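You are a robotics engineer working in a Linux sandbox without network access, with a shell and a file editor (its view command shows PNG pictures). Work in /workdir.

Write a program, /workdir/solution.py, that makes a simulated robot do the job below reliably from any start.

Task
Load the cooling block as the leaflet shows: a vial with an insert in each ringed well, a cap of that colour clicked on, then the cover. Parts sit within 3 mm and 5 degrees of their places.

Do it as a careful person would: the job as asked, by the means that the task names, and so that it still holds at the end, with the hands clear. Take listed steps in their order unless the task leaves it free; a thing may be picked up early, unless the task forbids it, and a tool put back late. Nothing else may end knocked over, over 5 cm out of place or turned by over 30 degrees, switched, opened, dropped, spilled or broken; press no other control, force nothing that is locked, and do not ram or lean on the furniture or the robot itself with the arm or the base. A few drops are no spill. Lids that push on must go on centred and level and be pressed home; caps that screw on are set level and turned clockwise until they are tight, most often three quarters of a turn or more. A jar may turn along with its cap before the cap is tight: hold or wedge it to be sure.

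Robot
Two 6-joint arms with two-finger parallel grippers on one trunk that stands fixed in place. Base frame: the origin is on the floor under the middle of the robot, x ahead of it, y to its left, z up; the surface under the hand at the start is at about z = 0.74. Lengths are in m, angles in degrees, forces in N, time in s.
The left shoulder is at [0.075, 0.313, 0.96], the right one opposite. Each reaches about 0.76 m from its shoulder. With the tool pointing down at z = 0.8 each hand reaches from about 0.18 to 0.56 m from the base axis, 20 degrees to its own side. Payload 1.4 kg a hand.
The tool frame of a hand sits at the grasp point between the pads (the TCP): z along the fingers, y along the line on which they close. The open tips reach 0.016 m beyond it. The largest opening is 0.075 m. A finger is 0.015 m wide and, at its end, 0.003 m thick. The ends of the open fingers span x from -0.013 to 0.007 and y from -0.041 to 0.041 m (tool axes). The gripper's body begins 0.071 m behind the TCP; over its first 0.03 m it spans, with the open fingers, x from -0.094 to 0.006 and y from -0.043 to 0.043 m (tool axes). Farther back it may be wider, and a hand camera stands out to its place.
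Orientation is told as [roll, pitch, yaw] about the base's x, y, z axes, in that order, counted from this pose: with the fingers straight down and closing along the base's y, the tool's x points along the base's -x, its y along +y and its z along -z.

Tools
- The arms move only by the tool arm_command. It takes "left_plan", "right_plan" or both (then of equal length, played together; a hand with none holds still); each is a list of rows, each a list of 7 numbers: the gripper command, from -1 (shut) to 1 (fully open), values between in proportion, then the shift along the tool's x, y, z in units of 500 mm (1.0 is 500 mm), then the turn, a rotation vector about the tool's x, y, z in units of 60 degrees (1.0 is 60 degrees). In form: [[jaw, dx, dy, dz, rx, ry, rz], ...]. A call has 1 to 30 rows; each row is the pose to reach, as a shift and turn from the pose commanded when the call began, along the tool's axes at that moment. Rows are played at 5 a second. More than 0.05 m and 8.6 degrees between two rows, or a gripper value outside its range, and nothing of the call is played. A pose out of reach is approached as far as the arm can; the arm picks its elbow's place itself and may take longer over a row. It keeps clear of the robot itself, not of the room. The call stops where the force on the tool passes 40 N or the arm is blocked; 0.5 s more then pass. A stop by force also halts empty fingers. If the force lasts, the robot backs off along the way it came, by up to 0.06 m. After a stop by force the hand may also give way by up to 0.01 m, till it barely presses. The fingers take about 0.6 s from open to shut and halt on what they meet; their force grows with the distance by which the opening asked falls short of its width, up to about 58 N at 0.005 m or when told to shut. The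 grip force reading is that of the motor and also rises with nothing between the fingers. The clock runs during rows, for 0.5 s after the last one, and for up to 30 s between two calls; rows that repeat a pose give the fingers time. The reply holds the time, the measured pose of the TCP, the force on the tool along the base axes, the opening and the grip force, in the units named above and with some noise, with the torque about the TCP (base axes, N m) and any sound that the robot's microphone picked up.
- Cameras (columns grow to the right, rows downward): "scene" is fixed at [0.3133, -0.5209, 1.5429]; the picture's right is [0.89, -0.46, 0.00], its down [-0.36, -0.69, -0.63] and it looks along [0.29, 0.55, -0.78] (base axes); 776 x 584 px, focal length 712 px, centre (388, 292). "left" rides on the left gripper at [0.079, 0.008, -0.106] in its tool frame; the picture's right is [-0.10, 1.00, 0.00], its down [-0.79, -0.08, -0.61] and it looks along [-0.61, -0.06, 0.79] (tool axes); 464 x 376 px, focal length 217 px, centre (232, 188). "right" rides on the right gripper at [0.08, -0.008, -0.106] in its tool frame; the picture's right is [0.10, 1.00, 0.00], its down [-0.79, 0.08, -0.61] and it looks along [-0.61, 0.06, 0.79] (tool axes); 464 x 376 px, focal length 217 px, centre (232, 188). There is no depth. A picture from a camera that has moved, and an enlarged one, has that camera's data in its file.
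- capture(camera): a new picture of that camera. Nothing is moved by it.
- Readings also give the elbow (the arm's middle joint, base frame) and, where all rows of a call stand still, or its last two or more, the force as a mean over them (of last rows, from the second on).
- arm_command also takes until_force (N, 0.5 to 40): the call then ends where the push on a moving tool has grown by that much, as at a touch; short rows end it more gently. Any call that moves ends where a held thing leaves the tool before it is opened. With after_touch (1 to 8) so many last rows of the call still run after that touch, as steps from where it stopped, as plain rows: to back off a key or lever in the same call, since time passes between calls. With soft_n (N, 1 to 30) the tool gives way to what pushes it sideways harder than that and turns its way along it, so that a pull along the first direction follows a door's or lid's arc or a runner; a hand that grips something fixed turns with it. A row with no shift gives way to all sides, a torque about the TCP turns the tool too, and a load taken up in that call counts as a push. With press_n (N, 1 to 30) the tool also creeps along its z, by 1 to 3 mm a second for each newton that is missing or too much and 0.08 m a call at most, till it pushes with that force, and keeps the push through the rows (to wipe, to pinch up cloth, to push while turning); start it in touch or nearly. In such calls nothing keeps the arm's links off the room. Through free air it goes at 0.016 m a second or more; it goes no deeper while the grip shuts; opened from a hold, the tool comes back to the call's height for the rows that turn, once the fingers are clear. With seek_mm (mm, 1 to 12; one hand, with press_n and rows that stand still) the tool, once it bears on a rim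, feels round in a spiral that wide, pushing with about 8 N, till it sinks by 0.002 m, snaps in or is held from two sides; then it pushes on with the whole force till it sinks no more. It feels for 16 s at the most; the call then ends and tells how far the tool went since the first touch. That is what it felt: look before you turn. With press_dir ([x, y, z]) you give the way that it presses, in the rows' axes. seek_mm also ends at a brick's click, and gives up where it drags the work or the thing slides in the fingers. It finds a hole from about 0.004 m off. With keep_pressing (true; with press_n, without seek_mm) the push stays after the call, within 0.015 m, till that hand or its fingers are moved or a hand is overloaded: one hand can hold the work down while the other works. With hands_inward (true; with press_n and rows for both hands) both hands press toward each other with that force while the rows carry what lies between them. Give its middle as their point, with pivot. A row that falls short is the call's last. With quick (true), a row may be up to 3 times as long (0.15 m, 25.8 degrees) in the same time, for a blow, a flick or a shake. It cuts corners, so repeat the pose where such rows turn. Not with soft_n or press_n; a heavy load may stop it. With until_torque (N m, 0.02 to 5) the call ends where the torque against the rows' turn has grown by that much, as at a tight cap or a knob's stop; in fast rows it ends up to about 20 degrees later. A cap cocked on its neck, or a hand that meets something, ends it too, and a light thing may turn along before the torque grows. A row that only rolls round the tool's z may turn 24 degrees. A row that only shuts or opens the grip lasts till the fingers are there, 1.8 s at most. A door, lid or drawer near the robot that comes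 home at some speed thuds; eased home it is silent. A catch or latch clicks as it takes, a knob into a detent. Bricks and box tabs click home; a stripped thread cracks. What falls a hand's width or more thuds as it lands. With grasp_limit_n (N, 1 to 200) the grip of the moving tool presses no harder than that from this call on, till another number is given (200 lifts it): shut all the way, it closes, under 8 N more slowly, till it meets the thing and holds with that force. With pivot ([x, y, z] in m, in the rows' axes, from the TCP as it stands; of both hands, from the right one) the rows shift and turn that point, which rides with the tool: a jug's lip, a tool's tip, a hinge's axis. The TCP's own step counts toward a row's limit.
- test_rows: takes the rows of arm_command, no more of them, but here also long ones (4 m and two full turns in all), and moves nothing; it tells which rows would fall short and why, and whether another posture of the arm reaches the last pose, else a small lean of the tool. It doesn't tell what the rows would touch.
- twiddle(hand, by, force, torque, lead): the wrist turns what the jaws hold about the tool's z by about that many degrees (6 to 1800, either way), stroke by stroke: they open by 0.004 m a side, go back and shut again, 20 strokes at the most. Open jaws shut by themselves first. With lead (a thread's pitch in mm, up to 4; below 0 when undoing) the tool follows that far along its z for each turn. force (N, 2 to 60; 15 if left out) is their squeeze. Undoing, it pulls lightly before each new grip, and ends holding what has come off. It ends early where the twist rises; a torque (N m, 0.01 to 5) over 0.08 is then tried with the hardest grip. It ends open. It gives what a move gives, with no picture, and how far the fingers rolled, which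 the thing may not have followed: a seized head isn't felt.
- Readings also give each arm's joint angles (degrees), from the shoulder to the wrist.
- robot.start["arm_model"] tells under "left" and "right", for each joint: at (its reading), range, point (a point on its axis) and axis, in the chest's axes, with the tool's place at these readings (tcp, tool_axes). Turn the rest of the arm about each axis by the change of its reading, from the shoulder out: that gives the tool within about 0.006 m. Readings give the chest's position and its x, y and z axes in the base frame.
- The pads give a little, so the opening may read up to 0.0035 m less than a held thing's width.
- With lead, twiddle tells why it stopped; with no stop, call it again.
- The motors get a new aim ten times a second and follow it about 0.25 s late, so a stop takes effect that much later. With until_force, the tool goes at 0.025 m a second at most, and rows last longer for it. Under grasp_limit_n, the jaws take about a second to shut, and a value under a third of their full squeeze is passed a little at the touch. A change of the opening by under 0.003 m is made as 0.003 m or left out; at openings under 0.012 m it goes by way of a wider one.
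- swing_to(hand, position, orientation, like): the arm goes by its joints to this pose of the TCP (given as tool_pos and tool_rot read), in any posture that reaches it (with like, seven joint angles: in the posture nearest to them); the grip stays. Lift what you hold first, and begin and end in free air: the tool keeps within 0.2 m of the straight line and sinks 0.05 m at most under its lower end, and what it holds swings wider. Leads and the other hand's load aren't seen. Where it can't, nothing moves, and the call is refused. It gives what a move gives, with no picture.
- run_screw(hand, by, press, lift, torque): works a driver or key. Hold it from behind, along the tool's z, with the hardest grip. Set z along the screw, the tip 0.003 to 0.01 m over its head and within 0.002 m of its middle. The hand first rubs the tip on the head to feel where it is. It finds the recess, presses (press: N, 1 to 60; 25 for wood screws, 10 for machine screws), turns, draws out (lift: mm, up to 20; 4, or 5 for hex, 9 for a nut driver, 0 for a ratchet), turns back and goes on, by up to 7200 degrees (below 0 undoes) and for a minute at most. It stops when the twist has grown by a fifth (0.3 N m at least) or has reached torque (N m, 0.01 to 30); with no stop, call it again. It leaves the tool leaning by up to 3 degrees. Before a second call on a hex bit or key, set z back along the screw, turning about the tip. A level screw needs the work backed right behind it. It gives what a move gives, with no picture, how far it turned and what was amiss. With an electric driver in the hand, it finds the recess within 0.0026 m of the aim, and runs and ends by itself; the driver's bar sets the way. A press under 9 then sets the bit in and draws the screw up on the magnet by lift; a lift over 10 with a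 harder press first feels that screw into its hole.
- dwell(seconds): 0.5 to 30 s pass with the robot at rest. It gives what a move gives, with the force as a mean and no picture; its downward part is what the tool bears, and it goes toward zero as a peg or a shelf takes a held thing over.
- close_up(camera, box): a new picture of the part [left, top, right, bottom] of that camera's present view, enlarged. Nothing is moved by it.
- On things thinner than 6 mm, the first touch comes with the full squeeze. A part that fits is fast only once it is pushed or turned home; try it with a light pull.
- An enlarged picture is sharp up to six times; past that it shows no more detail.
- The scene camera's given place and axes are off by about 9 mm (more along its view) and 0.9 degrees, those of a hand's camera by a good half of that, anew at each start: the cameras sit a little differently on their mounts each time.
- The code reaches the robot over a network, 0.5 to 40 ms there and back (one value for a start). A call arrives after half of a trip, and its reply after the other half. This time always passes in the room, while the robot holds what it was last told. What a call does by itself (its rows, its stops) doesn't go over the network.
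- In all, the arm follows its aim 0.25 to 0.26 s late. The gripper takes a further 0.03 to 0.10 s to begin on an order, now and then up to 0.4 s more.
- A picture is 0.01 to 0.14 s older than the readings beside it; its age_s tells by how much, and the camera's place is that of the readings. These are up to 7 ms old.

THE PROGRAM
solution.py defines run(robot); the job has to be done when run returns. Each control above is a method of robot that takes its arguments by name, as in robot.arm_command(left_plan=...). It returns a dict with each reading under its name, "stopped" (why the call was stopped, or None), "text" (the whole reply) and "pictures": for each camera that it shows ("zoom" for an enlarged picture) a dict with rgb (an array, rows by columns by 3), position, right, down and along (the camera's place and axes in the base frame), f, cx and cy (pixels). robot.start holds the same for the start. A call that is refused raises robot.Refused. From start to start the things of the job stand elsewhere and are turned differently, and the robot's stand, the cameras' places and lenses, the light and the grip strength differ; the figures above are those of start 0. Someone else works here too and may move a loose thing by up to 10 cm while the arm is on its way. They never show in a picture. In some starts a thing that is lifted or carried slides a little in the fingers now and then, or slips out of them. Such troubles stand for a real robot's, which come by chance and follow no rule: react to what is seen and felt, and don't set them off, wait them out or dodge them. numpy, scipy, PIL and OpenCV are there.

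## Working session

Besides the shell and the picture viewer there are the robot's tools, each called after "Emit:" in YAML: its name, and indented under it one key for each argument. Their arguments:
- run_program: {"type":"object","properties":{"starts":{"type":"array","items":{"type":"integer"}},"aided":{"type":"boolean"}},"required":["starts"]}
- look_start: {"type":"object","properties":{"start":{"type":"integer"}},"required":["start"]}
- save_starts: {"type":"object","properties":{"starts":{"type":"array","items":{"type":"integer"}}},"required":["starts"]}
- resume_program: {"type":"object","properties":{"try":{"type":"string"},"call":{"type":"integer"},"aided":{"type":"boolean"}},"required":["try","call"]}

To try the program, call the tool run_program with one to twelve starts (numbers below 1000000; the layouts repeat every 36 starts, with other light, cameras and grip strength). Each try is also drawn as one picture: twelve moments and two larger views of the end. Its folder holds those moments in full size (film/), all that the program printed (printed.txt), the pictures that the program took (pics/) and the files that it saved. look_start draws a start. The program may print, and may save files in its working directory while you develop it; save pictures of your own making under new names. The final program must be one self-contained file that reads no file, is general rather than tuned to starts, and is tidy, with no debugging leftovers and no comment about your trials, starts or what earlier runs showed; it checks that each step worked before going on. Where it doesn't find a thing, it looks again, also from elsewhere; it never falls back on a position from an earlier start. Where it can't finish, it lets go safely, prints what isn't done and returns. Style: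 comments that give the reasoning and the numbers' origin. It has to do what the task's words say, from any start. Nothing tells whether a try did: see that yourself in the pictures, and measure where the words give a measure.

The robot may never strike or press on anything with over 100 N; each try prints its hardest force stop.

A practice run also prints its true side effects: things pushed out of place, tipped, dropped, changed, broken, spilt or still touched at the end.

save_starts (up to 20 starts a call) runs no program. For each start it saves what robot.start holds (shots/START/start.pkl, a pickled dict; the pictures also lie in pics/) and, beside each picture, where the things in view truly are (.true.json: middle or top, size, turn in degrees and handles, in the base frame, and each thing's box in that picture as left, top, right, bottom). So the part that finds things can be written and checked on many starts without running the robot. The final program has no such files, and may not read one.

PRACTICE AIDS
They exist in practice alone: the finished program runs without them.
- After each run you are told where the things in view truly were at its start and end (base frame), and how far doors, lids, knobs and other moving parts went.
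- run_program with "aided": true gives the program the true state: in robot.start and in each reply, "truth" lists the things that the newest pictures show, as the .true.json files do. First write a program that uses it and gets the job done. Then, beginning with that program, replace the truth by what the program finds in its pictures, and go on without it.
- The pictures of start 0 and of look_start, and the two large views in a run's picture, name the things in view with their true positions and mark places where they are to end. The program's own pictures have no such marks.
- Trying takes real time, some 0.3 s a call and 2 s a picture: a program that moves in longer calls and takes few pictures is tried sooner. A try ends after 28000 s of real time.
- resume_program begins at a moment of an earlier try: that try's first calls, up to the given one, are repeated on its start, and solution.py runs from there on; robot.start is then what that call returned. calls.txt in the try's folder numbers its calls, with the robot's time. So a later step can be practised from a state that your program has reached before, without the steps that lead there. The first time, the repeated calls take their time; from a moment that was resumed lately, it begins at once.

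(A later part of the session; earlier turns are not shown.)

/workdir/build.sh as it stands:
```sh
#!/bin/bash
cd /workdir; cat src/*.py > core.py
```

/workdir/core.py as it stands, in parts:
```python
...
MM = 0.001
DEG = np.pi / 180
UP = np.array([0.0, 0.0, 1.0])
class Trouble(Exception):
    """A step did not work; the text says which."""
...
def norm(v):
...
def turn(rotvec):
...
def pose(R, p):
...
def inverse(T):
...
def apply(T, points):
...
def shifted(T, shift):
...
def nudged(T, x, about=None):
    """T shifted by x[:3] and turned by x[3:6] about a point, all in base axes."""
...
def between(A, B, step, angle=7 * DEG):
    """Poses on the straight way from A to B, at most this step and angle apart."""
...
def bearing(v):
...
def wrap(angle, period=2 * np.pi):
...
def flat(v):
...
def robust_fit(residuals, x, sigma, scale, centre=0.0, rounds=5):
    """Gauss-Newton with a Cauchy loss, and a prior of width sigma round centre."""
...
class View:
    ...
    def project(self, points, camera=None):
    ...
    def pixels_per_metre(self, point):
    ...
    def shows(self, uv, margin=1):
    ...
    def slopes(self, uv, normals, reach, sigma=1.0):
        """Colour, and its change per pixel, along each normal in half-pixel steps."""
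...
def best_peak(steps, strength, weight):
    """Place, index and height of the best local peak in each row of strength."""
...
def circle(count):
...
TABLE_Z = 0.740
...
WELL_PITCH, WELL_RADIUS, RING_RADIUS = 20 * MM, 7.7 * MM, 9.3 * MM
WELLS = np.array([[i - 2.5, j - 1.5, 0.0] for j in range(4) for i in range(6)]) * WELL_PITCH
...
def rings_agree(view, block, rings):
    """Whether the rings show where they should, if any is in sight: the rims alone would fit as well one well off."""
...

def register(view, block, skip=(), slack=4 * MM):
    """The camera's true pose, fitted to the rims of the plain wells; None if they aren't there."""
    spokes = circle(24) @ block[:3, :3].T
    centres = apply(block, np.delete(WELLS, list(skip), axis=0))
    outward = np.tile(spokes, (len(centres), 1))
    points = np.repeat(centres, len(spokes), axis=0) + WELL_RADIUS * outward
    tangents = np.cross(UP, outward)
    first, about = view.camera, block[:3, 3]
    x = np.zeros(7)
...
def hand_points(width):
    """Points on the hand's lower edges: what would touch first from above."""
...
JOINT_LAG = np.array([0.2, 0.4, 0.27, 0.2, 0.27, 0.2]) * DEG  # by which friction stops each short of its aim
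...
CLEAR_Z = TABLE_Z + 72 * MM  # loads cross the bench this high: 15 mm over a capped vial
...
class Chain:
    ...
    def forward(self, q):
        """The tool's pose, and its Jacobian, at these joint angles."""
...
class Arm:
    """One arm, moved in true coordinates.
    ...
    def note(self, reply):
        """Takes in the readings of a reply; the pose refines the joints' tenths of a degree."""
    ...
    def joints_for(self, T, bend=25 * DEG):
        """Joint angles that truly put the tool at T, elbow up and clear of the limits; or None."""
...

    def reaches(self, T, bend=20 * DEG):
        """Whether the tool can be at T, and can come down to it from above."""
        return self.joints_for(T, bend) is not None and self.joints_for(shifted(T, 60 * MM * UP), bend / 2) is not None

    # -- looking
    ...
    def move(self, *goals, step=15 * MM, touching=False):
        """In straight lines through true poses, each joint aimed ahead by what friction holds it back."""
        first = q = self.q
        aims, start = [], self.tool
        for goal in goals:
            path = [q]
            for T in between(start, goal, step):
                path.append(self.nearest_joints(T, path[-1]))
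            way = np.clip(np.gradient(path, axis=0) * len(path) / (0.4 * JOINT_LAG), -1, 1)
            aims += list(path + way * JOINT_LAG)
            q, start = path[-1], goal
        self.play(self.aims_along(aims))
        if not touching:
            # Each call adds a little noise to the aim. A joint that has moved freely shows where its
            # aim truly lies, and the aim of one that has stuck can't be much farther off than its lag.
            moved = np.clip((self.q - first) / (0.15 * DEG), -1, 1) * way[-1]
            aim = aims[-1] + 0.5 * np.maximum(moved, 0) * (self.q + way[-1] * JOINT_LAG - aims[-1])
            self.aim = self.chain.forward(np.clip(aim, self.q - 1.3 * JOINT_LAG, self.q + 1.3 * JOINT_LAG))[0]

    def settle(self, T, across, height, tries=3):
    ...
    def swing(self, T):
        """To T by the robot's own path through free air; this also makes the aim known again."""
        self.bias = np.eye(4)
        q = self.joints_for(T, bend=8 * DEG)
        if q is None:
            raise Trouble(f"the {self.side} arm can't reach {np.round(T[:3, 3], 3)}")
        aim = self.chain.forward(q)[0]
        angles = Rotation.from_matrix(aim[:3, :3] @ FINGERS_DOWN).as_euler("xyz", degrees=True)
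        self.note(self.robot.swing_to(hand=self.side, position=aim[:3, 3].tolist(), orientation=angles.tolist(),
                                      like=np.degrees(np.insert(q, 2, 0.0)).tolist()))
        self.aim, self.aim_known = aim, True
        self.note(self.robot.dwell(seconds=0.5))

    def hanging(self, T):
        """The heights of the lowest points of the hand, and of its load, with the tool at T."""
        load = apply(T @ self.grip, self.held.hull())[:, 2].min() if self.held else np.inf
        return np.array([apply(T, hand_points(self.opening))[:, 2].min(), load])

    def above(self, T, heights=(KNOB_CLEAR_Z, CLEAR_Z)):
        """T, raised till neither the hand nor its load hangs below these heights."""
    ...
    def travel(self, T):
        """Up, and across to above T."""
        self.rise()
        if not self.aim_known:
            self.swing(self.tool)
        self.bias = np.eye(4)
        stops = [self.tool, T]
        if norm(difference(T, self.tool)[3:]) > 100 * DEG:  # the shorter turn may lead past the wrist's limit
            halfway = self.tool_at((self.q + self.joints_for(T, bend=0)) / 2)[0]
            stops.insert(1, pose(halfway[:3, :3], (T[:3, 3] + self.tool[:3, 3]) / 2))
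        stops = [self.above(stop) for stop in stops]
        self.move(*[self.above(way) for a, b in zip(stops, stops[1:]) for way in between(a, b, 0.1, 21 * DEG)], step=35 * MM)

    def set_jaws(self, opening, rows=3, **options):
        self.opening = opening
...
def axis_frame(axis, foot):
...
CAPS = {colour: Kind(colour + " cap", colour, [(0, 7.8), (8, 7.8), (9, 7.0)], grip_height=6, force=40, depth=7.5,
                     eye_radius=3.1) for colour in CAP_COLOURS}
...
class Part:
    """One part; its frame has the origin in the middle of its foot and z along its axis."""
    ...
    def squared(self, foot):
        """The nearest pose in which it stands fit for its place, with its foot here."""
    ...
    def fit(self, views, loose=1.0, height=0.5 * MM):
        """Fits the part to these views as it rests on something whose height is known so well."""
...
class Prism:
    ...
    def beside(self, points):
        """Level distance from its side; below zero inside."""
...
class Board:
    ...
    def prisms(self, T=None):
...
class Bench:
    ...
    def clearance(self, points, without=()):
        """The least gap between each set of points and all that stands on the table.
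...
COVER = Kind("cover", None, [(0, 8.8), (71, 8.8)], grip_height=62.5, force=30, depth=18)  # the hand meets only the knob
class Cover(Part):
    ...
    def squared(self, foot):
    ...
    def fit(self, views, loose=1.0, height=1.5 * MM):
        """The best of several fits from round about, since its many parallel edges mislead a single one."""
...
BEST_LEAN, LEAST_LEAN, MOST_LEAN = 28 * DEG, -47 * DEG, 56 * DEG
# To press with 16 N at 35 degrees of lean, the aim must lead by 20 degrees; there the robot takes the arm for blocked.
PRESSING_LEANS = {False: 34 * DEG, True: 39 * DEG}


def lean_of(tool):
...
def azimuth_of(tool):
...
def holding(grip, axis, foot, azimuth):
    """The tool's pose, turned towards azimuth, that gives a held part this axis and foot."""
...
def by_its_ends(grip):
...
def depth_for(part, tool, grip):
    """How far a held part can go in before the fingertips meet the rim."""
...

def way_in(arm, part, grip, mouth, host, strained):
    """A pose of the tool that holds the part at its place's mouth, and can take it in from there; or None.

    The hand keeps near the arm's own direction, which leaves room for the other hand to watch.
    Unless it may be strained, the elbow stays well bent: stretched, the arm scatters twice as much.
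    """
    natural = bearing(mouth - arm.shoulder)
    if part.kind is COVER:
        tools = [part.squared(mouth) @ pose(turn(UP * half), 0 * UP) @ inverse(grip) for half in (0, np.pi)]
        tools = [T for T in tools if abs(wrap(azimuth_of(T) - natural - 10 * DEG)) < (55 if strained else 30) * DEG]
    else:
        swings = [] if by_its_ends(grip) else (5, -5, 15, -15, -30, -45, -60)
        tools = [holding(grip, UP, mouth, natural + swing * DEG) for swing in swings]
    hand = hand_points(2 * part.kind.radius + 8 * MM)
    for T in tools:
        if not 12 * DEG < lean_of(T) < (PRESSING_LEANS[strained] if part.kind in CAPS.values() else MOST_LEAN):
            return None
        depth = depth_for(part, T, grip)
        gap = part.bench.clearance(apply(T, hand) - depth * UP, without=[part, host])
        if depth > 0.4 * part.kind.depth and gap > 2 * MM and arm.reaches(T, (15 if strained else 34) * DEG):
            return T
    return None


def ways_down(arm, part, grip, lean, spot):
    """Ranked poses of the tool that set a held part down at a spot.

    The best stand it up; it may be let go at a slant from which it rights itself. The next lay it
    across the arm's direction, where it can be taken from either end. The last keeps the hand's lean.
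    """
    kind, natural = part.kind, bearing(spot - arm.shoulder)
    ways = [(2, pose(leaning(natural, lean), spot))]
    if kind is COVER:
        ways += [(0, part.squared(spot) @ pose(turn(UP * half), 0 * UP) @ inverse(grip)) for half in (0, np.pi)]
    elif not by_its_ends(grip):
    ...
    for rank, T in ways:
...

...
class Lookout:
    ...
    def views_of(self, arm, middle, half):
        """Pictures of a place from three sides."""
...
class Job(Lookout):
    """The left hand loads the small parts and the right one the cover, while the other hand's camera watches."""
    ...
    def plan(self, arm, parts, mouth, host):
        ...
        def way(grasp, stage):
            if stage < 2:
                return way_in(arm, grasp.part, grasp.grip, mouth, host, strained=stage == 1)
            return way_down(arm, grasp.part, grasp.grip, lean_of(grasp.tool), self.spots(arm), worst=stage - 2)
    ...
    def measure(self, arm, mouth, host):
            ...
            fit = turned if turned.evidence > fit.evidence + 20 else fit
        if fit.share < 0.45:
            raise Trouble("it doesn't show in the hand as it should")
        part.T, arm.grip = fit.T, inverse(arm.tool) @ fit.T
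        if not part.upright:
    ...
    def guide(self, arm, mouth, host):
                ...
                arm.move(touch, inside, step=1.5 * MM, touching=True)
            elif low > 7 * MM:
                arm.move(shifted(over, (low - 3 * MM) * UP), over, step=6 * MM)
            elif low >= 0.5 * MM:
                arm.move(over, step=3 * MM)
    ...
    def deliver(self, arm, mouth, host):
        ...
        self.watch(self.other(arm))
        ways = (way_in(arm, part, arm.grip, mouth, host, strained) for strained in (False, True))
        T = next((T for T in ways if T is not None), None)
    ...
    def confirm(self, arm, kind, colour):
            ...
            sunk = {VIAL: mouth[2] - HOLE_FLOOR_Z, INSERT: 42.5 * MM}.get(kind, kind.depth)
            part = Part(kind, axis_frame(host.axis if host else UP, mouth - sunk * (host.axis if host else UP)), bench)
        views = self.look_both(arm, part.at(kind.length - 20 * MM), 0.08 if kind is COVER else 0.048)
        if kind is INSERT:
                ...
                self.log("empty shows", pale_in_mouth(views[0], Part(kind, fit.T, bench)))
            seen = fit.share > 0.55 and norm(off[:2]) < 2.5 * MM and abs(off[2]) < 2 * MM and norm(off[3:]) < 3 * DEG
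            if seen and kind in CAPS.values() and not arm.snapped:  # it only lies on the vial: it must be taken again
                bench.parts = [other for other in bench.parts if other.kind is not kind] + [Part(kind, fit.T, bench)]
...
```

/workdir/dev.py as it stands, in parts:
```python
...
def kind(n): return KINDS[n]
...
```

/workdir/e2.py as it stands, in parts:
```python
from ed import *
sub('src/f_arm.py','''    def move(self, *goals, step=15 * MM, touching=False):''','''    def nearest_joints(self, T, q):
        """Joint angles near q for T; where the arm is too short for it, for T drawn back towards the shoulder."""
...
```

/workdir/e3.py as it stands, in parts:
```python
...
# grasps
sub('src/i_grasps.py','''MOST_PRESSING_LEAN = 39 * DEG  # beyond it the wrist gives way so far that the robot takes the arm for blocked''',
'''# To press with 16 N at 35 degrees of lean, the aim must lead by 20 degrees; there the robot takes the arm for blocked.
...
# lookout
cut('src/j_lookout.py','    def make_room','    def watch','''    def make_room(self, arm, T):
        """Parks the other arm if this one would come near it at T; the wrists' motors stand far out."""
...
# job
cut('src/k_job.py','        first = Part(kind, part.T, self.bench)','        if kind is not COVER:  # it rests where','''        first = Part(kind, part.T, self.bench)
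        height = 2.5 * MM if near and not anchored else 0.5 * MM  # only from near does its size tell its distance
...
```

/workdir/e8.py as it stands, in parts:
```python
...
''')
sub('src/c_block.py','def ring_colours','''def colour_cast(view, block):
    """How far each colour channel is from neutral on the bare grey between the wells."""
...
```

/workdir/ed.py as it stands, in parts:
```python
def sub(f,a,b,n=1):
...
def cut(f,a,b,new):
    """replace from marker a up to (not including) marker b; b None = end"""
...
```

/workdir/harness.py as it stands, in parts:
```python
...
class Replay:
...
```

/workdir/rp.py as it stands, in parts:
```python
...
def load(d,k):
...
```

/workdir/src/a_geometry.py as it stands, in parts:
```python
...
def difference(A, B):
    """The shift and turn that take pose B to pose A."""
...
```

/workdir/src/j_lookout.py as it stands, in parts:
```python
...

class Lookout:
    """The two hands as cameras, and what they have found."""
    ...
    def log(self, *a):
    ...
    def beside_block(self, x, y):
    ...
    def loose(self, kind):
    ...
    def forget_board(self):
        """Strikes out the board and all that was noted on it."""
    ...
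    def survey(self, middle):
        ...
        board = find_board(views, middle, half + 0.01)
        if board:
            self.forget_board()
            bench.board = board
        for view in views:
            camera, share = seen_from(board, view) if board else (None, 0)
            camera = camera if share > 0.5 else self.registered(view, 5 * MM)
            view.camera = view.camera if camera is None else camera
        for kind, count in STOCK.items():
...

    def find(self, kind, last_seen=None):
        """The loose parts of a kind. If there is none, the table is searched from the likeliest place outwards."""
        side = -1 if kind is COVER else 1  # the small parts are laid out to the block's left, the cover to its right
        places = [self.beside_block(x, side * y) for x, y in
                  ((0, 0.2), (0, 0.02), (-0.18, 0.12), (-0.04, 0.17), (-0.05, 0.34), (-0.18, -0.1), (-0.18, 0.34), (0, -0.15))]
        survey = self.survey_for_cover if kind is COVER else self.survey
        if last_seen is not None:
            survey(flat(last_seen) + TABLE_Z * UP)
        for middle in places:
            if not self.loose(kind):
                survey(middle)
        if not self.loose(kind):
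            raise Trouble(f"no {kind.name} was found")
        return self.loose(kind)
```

```bash
cd /workdir && cat ed.py && cat > e1.py <<'E'
from ed import *
cut('src/c_block.py','def register(view, block',None,'''def rim_edges(view, centres, reach):
    """Points round wells at these centres; for each, its normal and the nearest edge in the picture, and whether that is a rim."""
    outward = np.tile(circle(24), (len(centres), 1))
    points = np.repeat(centres, 24, axis=0) + WELL_RADIUS * outward
    uv, normals = view.normals(points, np.cross(UP, outward), outward)
    steps, colour, slope = view.slopes(uv, normals, reach)
    offset, k, height = best_peak(steps, slope.mean(2), np.exp(-0.5 * (steps / reach) ** 2))
    outside, inside = (colour.mean(2)[np.arange(len(k)), np.clip(k + d, 0, len(steps) - 1)] for d in (5, -5))
    return points, normals, uv + offset[:, None] * normals, (height > 0.008) & (outside > 1.5 * inside)


def fits_better_a_well_off(view, block, skip):
    """The rims repeat, so a fit can lock on the wrong ones; then wells show beyond one edge of the block."""
    grid = np.array([[i - 3.5, j - 2.5, 0.0] for j in range(6) for i in range(8)]) * WELL_PITCH
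    points, _, edges, rim = rim_edges(view, apply(block, grid), 2)
    uv = view.project(points)
    evidence = (2 * (rim & (np.linalg.norm(edges - uv, axis=1) < 1)) - view.shows(uv, 4)).reshape(6, 8, -1).sum(2)
    for well in skip:
        evidence[1 + well // 6, 1 + well % 6] = 0
    totals = np.array([[evidence[j:j + 4, i:i + 6].sum() for i in range(3)] for j in range(3)])
    return totals.max() > totals[1, 1] + 24


def register(view, block, skip=(), slack=4 * MM):
    """The camera's true pose, fitted to the rims of the plain wells; None if they aren't there."""
    view, first, about = copy.copy(view), view.camera, block[:3, 3]
    centres = apply(block, np.delete(WELLS, list(skip), axis=0))
    x = np.zeros(7)
    for reach in (max(slack * view.pixels_per_metre(about), 3), 5, 2.5, 2):
        points, normals, edges, rim = rim_edges(view, centres, reach)
        if rim.sum() < 60:
            return None

        def residuals(x):  # the last unknown is the glare that seems to narrow all wells alike
            return ((view.project(points[rim], nudged(first, x, about)) - edges[rim]) * normals[rim]).sum(1) - x[6]

        x = robust_fit(residuals, x, [0.005] * 3 + [0.01] * 3 + [0.2], max(reach / 6, 0.35), rounds=8)
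        view.camera = nudged(first, x, about)
    agree = (np.abs(residuals(x)) < 0.7).sum()
    if agree < max(70, 0.5 * view.shows(view.project(points), 4).sum()) or fits_better_a_well_off(view, block, skip):
        return None
    return view.camera
''')
sub('src/f_arm.py','''    def reaches(self, T, bend=20 * DEG):
        """Whether the tool can be at T, and can come down to it from above."""
        return self.joints_for(T, bend) is not None and self.joints_for(shifted(T, 60 * MM * UP), bend / 2) is not None
''','''    def reaches(self, T, bend=20 * DEG, lift=60 * MM):
        """Whether the tool can be at T, and can come down to it from this much higher."""
        return self.joints_for(T, bend) is not None and self.joints_for(shifted(T, lift * UP), bend / 2) is not None
''')
sub('src/f_arm.py','''            aim = aims[-1] + 0.5 * np.maximum(moved, 0) * (self.q + way[-1] * JOINT_LAG - aims[-1])
            self.aim = self.chain.forward(np.clip(aim, self.q - 1.3 * JOINT_LAG, self.q + 1.3 * JOINT_LAG))[0]
''','''            self.take_aim_as(aims[-1] + 0.5 * np.maximum(moved, 0) * (self.q + way[-1] * JOINT_LAG - aims[-1]))

    def take_aim_as(self, aim):
        """What lies between the joints and their aim beyond the lag, such as a load's sag, is thus kept in later moves."""
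        self.aim = self.chain.forward(np.clip(aim, self.q - 1.3 * JOINT_LAG, self.q + 1.3 * JOINT_LAG))[0]
''')
sub('src/f_arm.py','''        self.aim, self.aim_known = aim, True
        self.note(self.robot.dwell(seconds=0.5))
''','''        self.aim, self.aim_known = aim, True
        self.rest()
        self.take_aim_as(q)

    def rest(self):
        """After a long move the hand comes to rest later than its readings do."""
        self.note(self.robot.dwell(seconds=1.0))
''')
sub('src/f_arm.py','''for way in between(a, b, 0.1, 21 * DEG)], step=35 * MM)
''','''for way in between(a, b, 0.1, 21 * DEG)], step=35 * MM)
        self.rest()
''')
sub('src/i_grasps.py','''PRESSING_LEANS = {False: 34 * DEG, True: 39 * DEG}
''','''PRESSING_LEANS = np.array([34, 39, 42]) * DEG
''')
cut('src/i_grasps.py','def way_in(','def ways_down(','''def way_in(arm, part, grip, mouth, host, strain):
    """A pose of the tool that holds the part at its place's mouth, and can take it in from there; or None.

    The hand keeps near the arm's own direction, which leaves room for the other hand to watch, and the
    elbow stays well bent: stretched, the arm scatters twice as much. Strains 1 and 2 ask less of both.
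    """
    natural = bearing(mouth - arm.shoulder)
    if part.kind is COVER:
        tools = [part.squared(mouth) @ pose(turn(UP * half), 0 * UP) @ inverse(grip) for half in (0, np.pi)]
        tools = [T for T in tools if abs(wrap(azimuth_of(T) - natural - 10 * DEG)) < (30, 55, 62)[strain] * DEG]
    else:
        swings = [] if by_its_ends(grip) else (5, -5, 15, -15, -30, -45, -60)
        tools = [holding(grip, UP, mouth, natural + swing * DEG) for swing in swings]
    hand = hand_points(2 * part.kind.radius + 8 * MM)
    for T in tools:
        if not (12 - 2 * strain) * DEG < lean_of(T) < (PRESSING_LEANS[strain] if part.kind in CAPS.values() else MOST_LEAN):
            return None
        depth = depth_for(part, T, grip)
        gap = part.bench.clearance(apply(T, hand) - depth * UP, without=[part, host])
        if depth > 0.4 * part.kind.depth and gap > 2 * MM and arm.reaches(T, (36, 25, 14)[strain] * DEG, CLEAR_Z - mouth[2]):
            return T
    return None


''')
sub('src/k_job.py','strained=stage == 1)','strain=stage)')
sub('src/k_job.py','''mouth, host, strained) for strained in (False, True))''','''mouth, host, strain) for strain in range(3))''')
sub('src/k_job.py','''        if fit.share < 0.45:
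            raise Trouble("it doesn't show in the hand as it should")
''','''        # Among the cover's many edges, four points in ten find one by chance; it must do better than that in each view.
        if fit.share < 0.45 or (part.kind is COVER and fit.shares.min() < 0.5):
            raise Trouble("it doesn't show in the hand as it should")
''')
sub('src/k_job.py','''            elif low > 7 * MM:
                arm.move(shifted(over, (low - 3 * MM) * UP), over, step=6 * MM)
''','''            elif low > 7 * MM:  # a large correction is checked before the way down
                arm.move(shifted(over, (low - 3 * MM) * UP), *[over] * (off < 8 * MM), step=6 * MM)
''')
sub('src/k_job.py','''            part = Part(kind, axis_frame(host.axis if host else UP, mouth - sunk * (host.axis if host else UP)), bench)
''','''            well = apply(bench.block, WELLS[bench.rings[colour]])
            part = Part(kind, axis_frame(UP, flat(well) + (mouth[2] - sunk) * UP), bench)
''')
sub('src/k_job.py','''            seen = fit.share > 0.55 and norm(off[:2]) < 2.5 * MM and abs(off[2]) < 2 * MM and norm(off[3:]) < 3 * DEG
''','''            # A vial's play lets it lean by 2 degrees, which moves its cap by 1.5 mm.
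            seen = fit.share > 0.55 and norm(off[:2]) < 3 * MM and abs(off[2]) < 2 * MM and norm(off[3:]) < 4 * DEG
''')
E
python e1.py && ./build.sh && cat > t38.py <<'E'
# all registrations of recorded runs: old result vs new
import sys,glob,pickle,numpy as np,importlib.util,copy
import core,dev,harness
from core import *
from multiprocessing import Pool
def one(d):
    r=harness.Replay(d); data=pickle.load(open(d+'/fits.pkl','rb')); out=[]
    ck=sorted(glob.glob(d+'/ck_0_*.pkl'))[0]; job,_=pickle.load(open(ck,'rb')); block,rings=job.bench.block,job.bench.rings
    seen=set(); bad=0;tot=0;acc=0;wrong=0
    for it in data:
        if it['who'] not in('measure','confirm'): continue
        for v,(call,_,_) in zip(dev.views_of(r,it),it['views']):
            if call[0] in seen: continue
            seen.add(call[0]); tot+=1
            c=register(v,block,rings.values(),3*MM)
            if c is None: out.append(call[0]); continue
            if tot%3==0:
                k=np.random.default_rng(tot).choice([0,1,2,3,5,6,7,8]); v.camera=shifted(c,block[:3,:3]@np.array([k%3-1,k//3-1,0])*WELL_PITCH)
                c=register(v,block,rings.values(),3*MM); acc+=1
                if c is not None:
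                    v.camera=c; wrong+=1; out.append(('W',call[0],bool(rings_agree(v,block,rings))))
    return d,tot,acc,wrong,out
if __name__=='__main__':
    for x in Pool(6).map(one,sys.argv[1:]): print(x)
E
nproc; time python t38.py runs/026_start{163,209,174,180,191,193}
```

```text
def sub(f,a,b,n=1):
    f='/workdir/'+f
    s=open(f).read(); assert s.count(a)>=1,(f,a); open(f,'w').write(s.replace(a,b,n))
def cut(f,a,b,new):
    """replace from marker a up to (not including) marker b; b None = end"""
    f='/workdir/'+f
    s=open(f).read(); i=s.index(a); j=len(s) if b is None else s.index(b,i+1); open(f,'w').write(s[:i]+new+s[j:])
2
('runs/026_start163', 90, 30, 0, [182])
('runs/026_start209', 90, 26, 1, [('W', 288, False), 318, 321, 324, 340, 343, 362, 363, 455, 456, 464, 465])
('runs/026_start174', 96, 32, 0, [])
('runs/026_start180', 110, 36, 1, [('W', 395, False)])
('runs/026_start191', 100, 33, 0, [])
('runs/026_start193', 88, 29, 0, [])
real	0m11.343s
user	0m21.502s
sys	0m0.575s
```

```bash
cd /workdir && cat > e1.py <<'E'
from ed import *
sub('src/j_lookout.py','''        if board:
            self.forget_board()
            bench.board = board
        for view in views:
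''','''        if board:
            self.forget_board()
            bench.board = board
        if not bench.board:  # without its rails, nothing on it could be told or reached safely
            return
        for view in views:
''')
cut('src/j_lookout.py','    def find(self',None,'''    def find(self, kind, last_seen=None):
        """The loose parts of a kind. If there is none, the table is searched from the likeliest place outwards."""
        bench = self.bench
        # The small parts are laid out to the block's left and the cover to its right; either may have been moved.
        side, survey = (-1, self.survey_for_cover) if kind is COVER else (1, self.survey)
        places = [self.beside_block(x, side * y) for x, y in SEARCH_PLACES]
        for middle in places:
            if kind is not COVER and not bench.board:
                survey(middle)
        if last_seen is not None:
            survey(flat(last_seen) + TABLE_Z * UP)
        for middle in places:
            if not self.loose(kind):
                survey(middle)
        if not self.loose(kind):
            raise Trouble(f"no {kind.name} was found")
        return self.loose(kind)
''')
sub('src/j_lookout.py','''class Lookout:''','''# Middles of the patches that are searched, from the block: ahead, and towards the side where the thing is laid out.
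# Each search covers 0.3 m square.
SEARCH_PLACES = ((0, 0.2), (-0.07, 0.13), (-0.07, 0.28), (0.03, 0.02), (0.04, 0.3), (-0.2, 0.14), (-0.18, -0.08),
                 (-0.2, 0.36), (0, -0.17))


class Lookout:''')
E
python e1.py && ./build.sh && cat >> dev.py <<'E'

# ---- faked troubles
def fake_run(robot,plans):
    """plans: list of dicts step -> fake; chosen by a counter file so that a batch tries them all"""
    import zlib
    key=zlib.crc32(robot.start['pictures']['left']['rgb'].tobytes())
    for k in range(1000):
        try: os.close(os.open(f'/workdir/v/fake_{k}',os.O_CREAT|os.O_EXCL)); break
        except FileExistsError: pass
    plan=plans[k%len(plans)]; print('fakes',k,plan)
    complete,travel=core.Job.complete,core.Arm.travel; state=dict(k=-1,drop=None)
    def comp(self,name,kind,colour=None):
        state['k']+=1; what=plan.get(state['k']); b=self.bench
        if what:
            self.log('FAKE',what)
            if what[0]=='drop': state['drop']=what[1]
            else:
                x=np.array([what[1],what[2],0,0,0,what[3]*core.DEG])
                if what[0]=='board':
                    plate=b.board.prisms()[0]; c=b.board.T[:3,3].copy()
                    for p in b.parts:
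                        if plate.beside(p.middle)<0: p.T=core.nudged(p.T,x,c)
                    b.board.T=core.nudged(b.board.T,x,c)
                elif what[0]=='block':
                    c=b.block[:3,3].copy()
                    for p in sum(self.loaded.values(),[]): p.T=core.nudged(p.T,x,c)
                    b.block=core.nudged(b.block,x,c)
                else:
                    for p in self.loose(kind): p.T=core.nudged(p.T,x)
        return complete(self,name,kind,colour)
    def trav(self,T):
        if self.held and state['drop'] is not None:
            share,state['drop']=state['drop'],None
            travel(self,core.nudged(self.tool,core.difference(T,self.tool)*share))
            o=self.opening; self.set_jaws(o+0.012); self.set_jaws(o)
            self.aim,self.aim_known=self.read,False
            raise core.Trouble('FAKE: the held thing left the tool')
        travel(self,T)
    core.Job.complete,core.Arm.travel=comp,trav
    try: run(robot)
    finally: core.Job.complete,core.Arm.travel=complete,travel
E
rm -f v/fake_*; cat > solution.py <<'E'
import sys; sys.path.insert(0,'/workdir')
import dev
PLANS=[{1:('board',.05,-.08,10),7:('block',.03,.06,8),9:('part',-.05,-.07,20)},
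{0:('drop',.5),6:('drop',.5),9:('drop',.5)},
{3:('drop',.5),7:('drop',.0),9:('block',-.02,.02,0)},
{1:('drop',.0),4:('drop',.9),8:('drop',.95)},
{2:('drop',.95),3:('drop',.0),6:('board',-.07,.07,-15),9:('drop',.0)},
{0:('block',.04,-.08,-10),4:('board',.008,.012,3),7:('part',.012,-.006,0),9:('drop',.97)}]
def run(robot): dev.fake_run(robot,PLANS)
E
```

```text
(no output)
```

Emit:
run_program:
  starts: [194,195,196,197,198,200]

```text
start 194: the program ran to its end; ended at 1131 s after 1039 calls; force stops 0; side effects: none; picture: runs/029_start194/film.png
truly, at the start (base frame, m): amber vial middle [0.541, 0.195, 0.77], turned -96.0 degrees; vial insert middle [0.497, 0.199, 0.768], turned -96.0 degrees; amber vial middle [0.536, 0.15, 0.77], turned -96.0 degrees; vial insert middle [0.492, 0.155, 0.768], turned -96.0 degrees; amber vial middle [0.532, 0.105, 0.77], turned -96.0 degrees; vial insert middle [0.488, 0.11, 0.768], turned -96.0 degrees; clear block cover middle [0.456, -0.318, 0.783], turned 34.0 degrees; red snap cap middle [0.456, 0.095, 0.752], turned -49.0 degrees; yellow snap cap middle [0.457, 0.203, 0.752], turned -96.0 degrees; green snap cap middle [0.465, 0.159, 0.752], turned 50.0 degrees; vial board middle [0.5, 0.154, 0.752], turned -96.0 degrees; vial cooling block middle [0.49, -0.06, 0.753], turned -90.0 degrees; cover board middle [0.49, -0.267, 0.744], turned -95.0 degrees; yellow duster middle [0.608, 0.346, 0.757], its own corners [[0.501, 0.416, 0.741], [0.504, 0.314, 0.741], [0.697, 0.337, 0.741], [0.648, 0.455, 0.741]], 33% lying open
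truly, at the end (base frame, m): amber vial middle [0.46, -0.09, 0.77], turned -124.0 degrees; vial insert middle [0.467, -0.077, 0.77], turned -130.0 degrees; amber vial middle [0.46, -0.01, 0.77], turned -56.0 degrees; vial insert middle [0.46, -0.09, 0.771], turned -115.0 degrees; amber vial middle [0.5, -0.049, 0.77], turned -107.0 degrees; vial insert middle [0.5, -0.05, 0.771], turned -99.0 degrees; clear block cover middle [0.456, -0.318, 0.783], turned 34.0 degrees; red snap cap middle [0.457, 0.095, 0.752], turned -49.0 degrees; yellow snap cap middle [0.458, 0.203, 0.752], turned -96.0 degrees; green snap cap middle [0.465, 0.159, 0.752], turned 50.0 degrees; cover board middle [0.49, -0.267, 0.744], turned -95.0 degrees; vial board middle [0.501, 0.154, 0.752], turned -96.0 degrees; yellow duster middle [0.608, 0.346, 0.757], its own corners [[0.501, 0.416, 0.741], [0.504, 0.314, 0.741], [0.697, 0.337, 0.741], [0.648, 0.455, 0.741]], 33% lying open; vial cooling block middle [0.49, -0.06, 0.753], turned -90.0 degrees
fakes 3 {1: ('drop', 0.0), 4: ('drop', 0.9), 8: ('drop', 0.95)}
the vial in the green well: FAKE: the held thing left the tool
the insert in the green well: FAKE: the held thing left the tool
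the insert in the red well: no insert was found
the insert in the red well: there is no way to take it
the insert in the red well: no insert was found
the insert in the red well: no insert was found
the insert in the red well: no insert was found
the insert in the red well: no insert was found
the insert in the red well: no insert was found
the insert in the red well: no insert was found
Traceback (most recent call last):
  File "/workdir/dev.py", line 43, in run
    dump(job,r,k); job.log('#### step',k,step[0],round(time.time()-t0)); job.complete(*step)
                                                                         ~~~~~~~~~~~~^^^^^^^
  File "/workdir/dev.py", line 110, in comp
    return complete(self,name,kind,colour)
  File "/workdir/core.py", line 2141, in complete
    raise Trouble(f"{ATTEMPTS} attempts failed")
core.Trouble: 8 attempts failed

start 195: the program ran to its end; ended at 640 s after 449 calls; force stops 0; side effects: none; picture: runs/029_start195/film.png
truly, at the start (base frame, m): amber vial middle [0.542, 0.183, 0.77], turned -92.0 degrees; vial insert middle [0.498, 0.185, 0.768], turned -92.0 degrees; amber vial middle [0.541, 0.138, 0.77], turned -92.0 degrees; vial insert middle [0.497, 0.14, 0.768], turned -92.0 degrees; amber vial middle [0.539, 0.093, 0.77], turned -92.0 degrees; vial insert middle [0.495, 0.095, 0.768], turned -92.0 degrees; clear block cover middle [0.49, -0.361, 0.781], turned 97.0 degrees; red snap cap middle [0.455, 0.096, 0.752], turned -92.0 degrees; yellow snap cap middle [0.458, 0.186, 0.752], turned -92.0 degrees; green snap cap middle [0.457, 0.141, 0.752], turned -92.0 degrees; vial cooling block middle [0.49, -0.06, 0.753], turned -90.0 degrees; cover board middle [0.484, -0.28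, 0.744], turned -114.0 degrees; vial board middle [0.505, 0.14, 0.752], turned -92.0 degrees; yellow duster middle [0.608, 0.346, 0.757], its own corners [[0.501, 0.416, 0.741], [0.504, 0.314, 0.741], [0.697, 0.337, 0.741], [0.648, 0.455, 0.741]], 33% lying open
truly, at the end (base frame, m): amber vial middle [0.46, -0.09, 0.77], turned -118.0 degrees; amber vial middle [0.5, -0.05, 0.77], turned -102.0 degrees; vial insert middle [0.46, -0.01, 0.771], turned -109.0 degrees; amber vial middle [0.46, -0.01, 0.77], turned -89.0 degrees; vial insert middle [0.501, -0.05, 0.771], turned -103.0 degrees; clear block cover middle [0.49, -0.361, 0.781], turned 97.0 degrees; red snap cap middle [0.456, 0.096, 0.752], turned -92.0 degrees; yellow snap cap middle [0.297, 0.019, 0.748], turned -55.0 degrees; green snap cap middle [0.458, 0.141, 0.752], turned -92.0 degrees; cover board middle [0.484, -0.28, 0.744], turned -114.0 degrees; vial board middle [0.505, 0.14, 0.752], turned -92.0 degrees; yellow duster middle [0.608, 0.346, 0.757], its own corners [[0.501, 0.416, 0.741], [0.504, 0.314, 0.741], [0.697, 0.337, 0.741], [0.648, 0.455, 0.741]], 33% lying open; vial cooling block middle [0.49, -0.06, 0.753], turned -90.0 degrees
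fakes 1 {0: ('drop', 0.5), 6: ('drop', 0.5), 9: ('drop', 0.5)}
the vial in the yellow well: FAKE: the held thing left the tool
the yellow cap: FAKE: the held thing left the tool
the yellow cap: the left arm was stopped: row 10 (row 10: the arm would meet the robot's body; short by 0.004 m and 0.0 degrees)
the yellow cap: the left arm was stopped: row 10 (row 10: the arm would meet the robot's body; short by 0.003 m and 0.0 degrees)
the yellow cap: the left arm was stopped: row 9 (row 9: the arm would meet the robot's body; short by 0.005 m and 0.0 degrees)
the yellow cap: the fingers met something on the way down
the yellow cap: the left arm was stopped: row 7 (row 7: the arm would meet the robot's body; short by 0.009 m and 0.0 degrees)
the yellow cap: the left arm was stopped: row 3 (row 3: the arm would meet the robot's body; short by 0.007 m and 0.0 degrees)
the yellow cap: the left arm was stopped: row 9 (row 9: the arm would meet the robot's body; short by 0.004 m and 0.0 degrees)
Traceback (most recent call last):
  File "/workdir/dev.py", line 43, in run
    dump(job,r,k); job.log('#### step',k,step[0],round(time.time()-t0)); job.complete(*step)
                                                                         ~~~~~~~~~~~~^^^^^^^
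  File "/workdir/dev.py", line 110, in comp
    return complete(self,name,kind,colour)
  File "/workdir/core.py", line 2141, in complete
    raise Trouble(f"{ATTEMPTS} attempts failed")
core.Trouble: 8 attempts failed

start 196: the program ran to its end; ended at 552 s after 458 calls; force stops 0; side effects: none; picture: runs/029_start196/film.png
truly, at the start (base frame, m): amber vial middle [0.574, 0.161, 0.77], turned -97.0 degrees; vial insert middle [0.531, 0.166, 0.768], turned -97.0 degrees; amber vial middle [0.569, 0.116, 0.77], turned -97.0 degrees; vial insert middle [0.525, 0.121, 0.768], turned -97.0 degrees; amber vial middle [0.564, 0.071, 0.77], turned -97.0 degrees; vial insert middle [0.52, 0.076, 0.768], turned -97.0 degrees; clear block cover middle [0.522, -0.257, 0.783], turned -33.0 degrees; red snap cap middle [0.48, 0.081, 0.752], turned -97.0 degrees; yellow snap cap middle [0.505, 0.169, 0.752], turned 174.0 degrees; green snap cap middle [0.485, 0.126, 0.752], turned -97.0 degrees; vial cooling block middle [0.54, -0.06, 0.753], turned -90.0 degrees; cover board middle [0.489, -0.266, 0.744], turned -71.0 degrees; vial board middle [0.533, 0.12, 0.752], turned -97.0 degrees
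truly, at the end (base frame, m): amber vial middle [0.51, -0.01, 0.77], turned -111.0 degrees; vial insert middle [0.51, -0.09, 0.771], turned -117.0 degrees; amber vial middle [0.51, -0.09, 0.77], turned -112.0 degrees; vial insert middle [0.51, -0.01, 0.771], turned -106.0 degrees; amber vial middle [0.55, -0.05, 0.77], turned -100.0 degrees; vial insert middle [0.55, -0.05, 0.771], turned -107.0 degrees; clear block cover middle [0.522, -0.257, 0.783], turned -33.0 degrees; red snap cap middle [0.51, -0.01, 0.79], turned -102.0 degrees; yellow snap cap middle [0.55, -0.05, 0.79], turned 162.0 degrees; green snap cap middle [0.51, -0.09, 0.79], turned -112.0 degrees; cover board middle [0.489, -0.266, 0.744], turned -71.0 degrees; vial board middle [0.534, 0.121, 0.752], turned -96.0 degrees; yellow duster middle [0.658, 0.346, 0.757], its own corners [[0.551, 0.416, 0.741], [0.555, 0.313, 0.741], [0.747, 0.337, 0.741], [0.698, 0.455, 0.741]], 33% lying open; vial cooling block middle [0.54, -0.06, 0.753], turned -90.0 degrees
fakes 0 {1: ('board', 0.05, -0.08, 10), 7: ('block', 0.03, 0.06, 8), 9: ('part', -0.05, -0.07, 20)}
the vial in the green well: it isn't where it was
the green cap: the block isn't where it was
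the cover: it isn't where it was
the cover: the right arm can't reach [ 0.45 -0.33  0.95]
the cover: the right arm can't reach [ 0.45 -0.33  0.95]
the cover: the right arm can't reach [ 0.45 -0.33  0.95]
the cover: the right arm can't reach [ 0.45 -0.33  0.95]
the cover: the right arm can't reach [ 0.45 -0.33  0.95]
the cover: the right arm can't reach [ 0.45 -0.33  0.95]
the cover: the right arm can't reach [ 0.45 -0.33  0.95]
Traceback (most recent call last):
  File "/workdir/dev.py", line 43, in run
    dump(job,r,k); job.log('#### step',k,step[0],round(time.time()-t0)); job.complete(*step)
                                                                         ~~~~~~~~~~~~^^^^^^^
  File "/workdir/dev.py", line 110, in comp
    return complete(self,name,kind,colour)
  File "/workdir/core.py", line 2141, in complete
    raise Trouble(f"{ATTEMPTS} attempts failed")
core.Trouble: 8 attempts failed

start 197: the program ran to its end; ended at 1503 s after 1093 calls; force stops 0; side effects: none; picture: runs/029_start197/film.png
truly, at the start (base frame, m): amber vial middle [0.546, 0.277, 0.77], turned -96.0 degrees; vial insert middle [0.502, 0.282, 0.768], turned -96.0 degrees; amber vial middle [0.541, 0.232, 0.77], turned -96.0 degrees; vial insert middle [0.497, 0.237, 0.768], turned -96.0 degrees; amber vial middle [0.561, 0.2, 0.77], turned 76.0 degrees; vial insert middle [0.492, 0.192, 0.768], turned -96.0 degrees; clear block cover middle [0.49, -0.209, 0.783], turned -76.0 degrees; red snap cap middle [0.452, 0.197, 0.752], turned -96.0 degrees; yellow snap cap middle [0.462, 0.286, 0.752], turned -96.0 degrees; green snap cap middle [0.457, 0.241, 0.752], turned -96.0 degrees; vial cooling block middle [0.49, 0.04, 0.753], turned -90.0 degrees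; cover board middle [0.465, -0.154, 0.744], turned -113.0 degrees; vial board middle [0.505, 0.236, 0.752], turned -96.0 degrees; yellow duster middle [0.608, 0.446, 0.757], its own corners [[0.501, 0.516, 0.741], [0.505, 0.413, 0.741], [0.697, 0.437, 0.741], [0.648, 0.555, 0.741]], 33% lying open
truly, at the end (base frame, m): amber vial middle [0.46, 0.01, 0.77], turned -127.0 degrees; amber vial middle [0.5, 0.05, 0.771], turned -114.0 degrees; amber vial middle [0.46, 0.09, 0.77], turned 48.0 degrees; vial insert middle [0.5, 0.05, 0.771], turned -103.0 degrees; clear block cover middle [0.456, 0.036, 0.795], turned -105.0 degrees; red snap cap middle [0.46, 0.09, 0.79], turned -118.0 degrees; yellow snap cap middle [0.5, 0.05, 0.79], turned -119.0 degrees; green snap cap middle [0.46, 0.01, 0.79], turned -119.0 degrees; vial board middle [0.506, 0.236, 0.752], turned -96.0 degrees; cover board middle [0.465, -0.154, 0.744], turned -113.0 degrees; yellow duster middle [0.608, 0.446, 0.757], its own corners [[0.501, 0.516, 0.741], [0.505, 0.413, 0.741], [0.697, 0.437, 0.741], [0.648, 0.555, 0.741]], 33% lying open; vial cooling block middle [0.49, 0.04, 0.753], turned -90.0 degrees; vial set leaflet middle [0.731, -0.078, 0.873], turned -87.0 degrees
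fakes 5 {0: ('block', 0.04, -0.08, -10), 4: ('board', 0.008, 0.012, 3), 7: ('part', 0.012, -0.006, 0), 9: ('drop', 0.97)}
the vial in the yellow well: the block isn't where it was
the green cap: it isn't where it was
the cover: FAKE: the held thing left the tool
the cover: no cover was found
the cover: no cover was found
the cover: no cover was found
the cover: no cover was found
the cover: no cover was found
the cover: no cover was found
the cover: no cover was found
Traceback (most recent call last):
  File "/workdir/dev.py", line 43, in run
    dump(job,r,k); job.log('#### step',k,step[0],round(time.time()-t0)); job.complete(*step)
                                                                         ~~~~~~~~~~~~^^^^^^^
  File "/workdir/dev.py", line 110, in comp
    return complete(self,name,kind,colour)
  File "/workdir/core.py", line 2141, in complete
    raise Trouble(f"{ATTEMPTS} attempts failed")
core.Trouble: 8 attempts failed

start 198: the program ran to its end; ended at 1002 s after 960 calls; force stops 0; side effects: none; picture: runs/029_start198/film.png
truly, at the start (base frame, m): amber vial middle [0.573, 0.182, 0.77], turned -90.0 degrees; vial insert middle [0.529, 0.182, 0.768], turned -90.0 degrees; amber vial middle [0.573, 0.137, 0.77], turned -90.0 degrees; vial insert middle [0.529, 0.137, 0.768], turned -90.0 degrees; amber vial middle [0.573, 0.092, 0.77], turned -90.0 degrees; vial insert middle [0.529, 0.092, 0.768], turned -90.0 degrees; clear block cover middle [0.516, -0.246, 0.783], turned -170.0 degrees; red snap cap middle [0.484, 0.07, 0.752], turned 65.0 degrees; yellow snap cap middle [0.489, 0.182, 0.752], turned -90.0 degrees; green snap cap middle [0.491, 0.145, 0.752], turned 86.0 degrees; vial board middle [0.537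, 0.137, 0.752], turned -90.0 degrees; vial cooling block middle [0.54, -0.06, 0.753], turned -90.0 degrees; yellow duster middle [0.658, 0.346, 0.757], its own corners [[0.551, 0.416, 0.741], [0.554, 0.314, 0.741], [0.747, 0.337, 0.741], [0.698, 0.455, 0.741]], 33% lying open; cover board middle [0.553, -0.233, 0.744], turned -90.0 degrees
truly, at the end (base frame, m): amber vial middle [0.51, -0.09, 0.77], turned -113.0 degrees; vial insert middle [0.55, -0.05, 0.771], turned -104.0 degrees; amber vial middle [0.51, -0.01, 0.77], turned -102.0 degrees; vial insert middle [0.51, -0.09, 0.771], turned -109.0 degrees; amber vial middle [0.55, -0.051, 0.77], turned -101.0 degrees; vial insert middle [0.538, 0.021, 0.76], turned -94.0 degrees; clear block cover middle [0.516, -0.246, 0.783], turned -170.0 degrees; red snap cap middle [0.484, 0.071, 0.752], turned 65.0 degrees; yellow snap cap middle [0.489, 0.183, 0.752], turned -90.0 degrees; green snap cap middle [0.491, 0.146, 0.752], turned 86.0 degrees; cover board middle [0.553, -0.233, 0.744], turned -90.0 degrees; vial board middle [0.537, 0.137, 0.752], turned -90.0 degrees; yellow duster middle [0.658, 0.346, 0.757], its own corners [[0.551, 0.416, 0.741], [0.554, 0.314, 0.741], [0.747, 0.337, 0.741], [0.698, 0.455, 0.741]], 33% lying open; vial cooling block middle [0.54, -0.06, 0.753], turned -90.0 degrees
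fakes 2 {3: ('drop', 0.5), 7: ('drop', 0.0), 9: ('block', -0.02, 0.02, 0)}
the insert in the yellow well: FAKE: the held thing left the tool
the insert in the red well: there is no way to take it
the insert in the red well: no insert was found
the insert in the red well: no insert was found
the insert in the red well: it isn't where it was
the insert in the red well: no insert was found
the insert in the red well: no insert was found
the insert in the red well: no insert was found
the insert in the red well: no insert was found
Traceback (most recent call last):
  File "/workdir/dev.py", line 43, in run
    dump(job,r,k); job.log('#### step',k,step[0],round(time.time()-t0)); job.complete(*step)
                                                                         ~~~~~~~~~~~~^^^^^^^
  File "/workdir/dev.py", line 110, in comp
    return complete(self,name,kind,colour)
  File "/workdir/core.py", line 2141, in complete
    raise Trouble(f"{ATTEMPTS} attempts failed")
core.Trouble: 8 attempts failed

start 200: the program ran to its end; ended at 850 s after 623 calls; force stops 0; side effects: none; picture: runs/029_start200/film.png
truly, at the start (base frame, m): amber vial middle [0.576, 0.172, 0.77], turned -92.0 degrees; vial insert middle [0.532, 0.173, 0.768], turned -92.0 degrees; amber vial middle [0.575, 0.127, 0.77], turned -92.0 degrees; vial insert middle [0.531, 0.128, 0.768], turned -92.0 degrees; amber vial middle [0.574, 0.082, 0.77], turned -92.0 degrees; vial insert middle [0.53, 0.083, 0.768], turned -92.0 degrees; clear block cover middle [0.491, -0.248, 0.783], turned -103.0 degrees; red snap cap middle [0.49, 0.084, 0.752], turned -92.0 degrees; yellow snap cap middle [0.492, 0.174, 0.752], turned -92.0 degrees; green snap cap middle [0.491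, 0.129, 0.752], turned -92.0 degrees; cover board middle [0.497, -0.261, 0.744], turned -76.0 degrees; vial cooling block middle [0.54, -0.06, 0.753], turned -90.0 degrees; vial board middle [0.539, 0.128, 0.752], turned -92.0 degrees
truly, at the end (base frame, m): amber vial middle [0.51, -0.09, 0.77], turned -113.0 degrees; vial insert middle [0.622, 0.264, 0.744], turned -139.0 degrees; amber vial middle [0.51, -0.01, 0.77], turned 7.0 degrees; vial insert middle [0.51, -0.09, 0.771], turned -106.0 degrees; amber vial middle [0.55, -0.05, 0.77], turned -102.0 degrees; vial insert middle [0.55, -0.05, 0.771], turned -98.0 degrees; clear block cover middle [0.491, -0.248, 0.783], turned -103.0 degrees; red snap cap middle [0.49, 0.084, 0.752], turned -91.0 degrees; yellow snap cap middle [0.492, 0.174, 0.752], turned -91.0 degrees; green snap cap middle [0.491, 0.129, 0.752], turned -91.0 degrees; cover board middle [0.497, -0.261, 0.744], turned -76.0 degrees; vial board middle [0.539, 0.127, 0.752], turned -91.0 degrees; yellow duster middle [0.658, 0.346, 0.757], its own corners [[0.551, 0.416, 0.741], [0.555, 0.313, 0.741], [0.747, 0.337, 0.741], [0.698, 0.455, 0.741]], 33% lying open; vial cooling block middle [0.54, -0.06, 0.753], turned -90.0 degrees
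fakes 4 {2: ('drop', 0.95), 3: ('drop', 0.0), 6: ('board', -0.07, 0.07, -15), 9: ('drop', 0.0)}
the vial in the red well: FAKE: the held thing left the tool
the vial in the red well: it has left the hand
the vial in the red well: it doesn't go in
the vial in the red well: as it is held it can't be put in
the vial in the red well: it doesn't show in the hand as it should
the vial in the red well: as it is held it can't be put in
the insert in the yellow well: FAKE: the held thing left the tool
the insert in the yellow well: it doesn't show in the hand as it should
the insert in the red well: the left arm was stopped: row 16 (row 16: the arm would meet the robot's body; short by 0.015 m and 4.0 degrees)
the insert in the red well: the left arm was stopped: row 24 (row 24: the arm would meet the robot's body; short by 0.02 m and 6.0 degrees)
the insert in the red well: the left arm was stopped: row 16 (row 16: the arm would meet the robot's body; short by 0.017 m and 3.0 degrees)
the insert in the red well: the left arm was stopped: row 28 (row 28: the arm would meet the robot's body; short by 0.017 m and 6.0 degrees)
the insert in the red well: the left arm was stopped: row 20 (row 20: the arm would meet the robot's body; short by 0.018 m and 5.0 degrees)
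the insert in the red well: the left arm was stopped: row 16 (row 16: the arm would meet the robot's body; short by 0.022 m and 4.0 degrees)
the insert in the red well: the left arm was stopped: row 24 (row 24: the arm would meet the robot's body; short by 0.017 m and 6.0 degrees)
the insert in the red well: the left arm was stopped: row 16 (row 16: the arm would meet the robot's body; short by 0.019 m and 4.0 degrees)
Traceback (most recent call last):
  File "/workdir/dev.py", line 43, in run
    dump(job,r,k); job.log('#### step',k,step[0],round(time.time()-t0)); job.complete(*step)
                                                                         ~~~~~~~~~~~~^^^^^^^
  File "/workdir/dev.py", line 110, in comp
    return complete(self,name,kind,colour)
  File "/workdir/core.py", line 2141, in complete
    raise Trouble(f"{ATTEMPTS} attempts failed")
core.Trouble: 8 attempts failed
```

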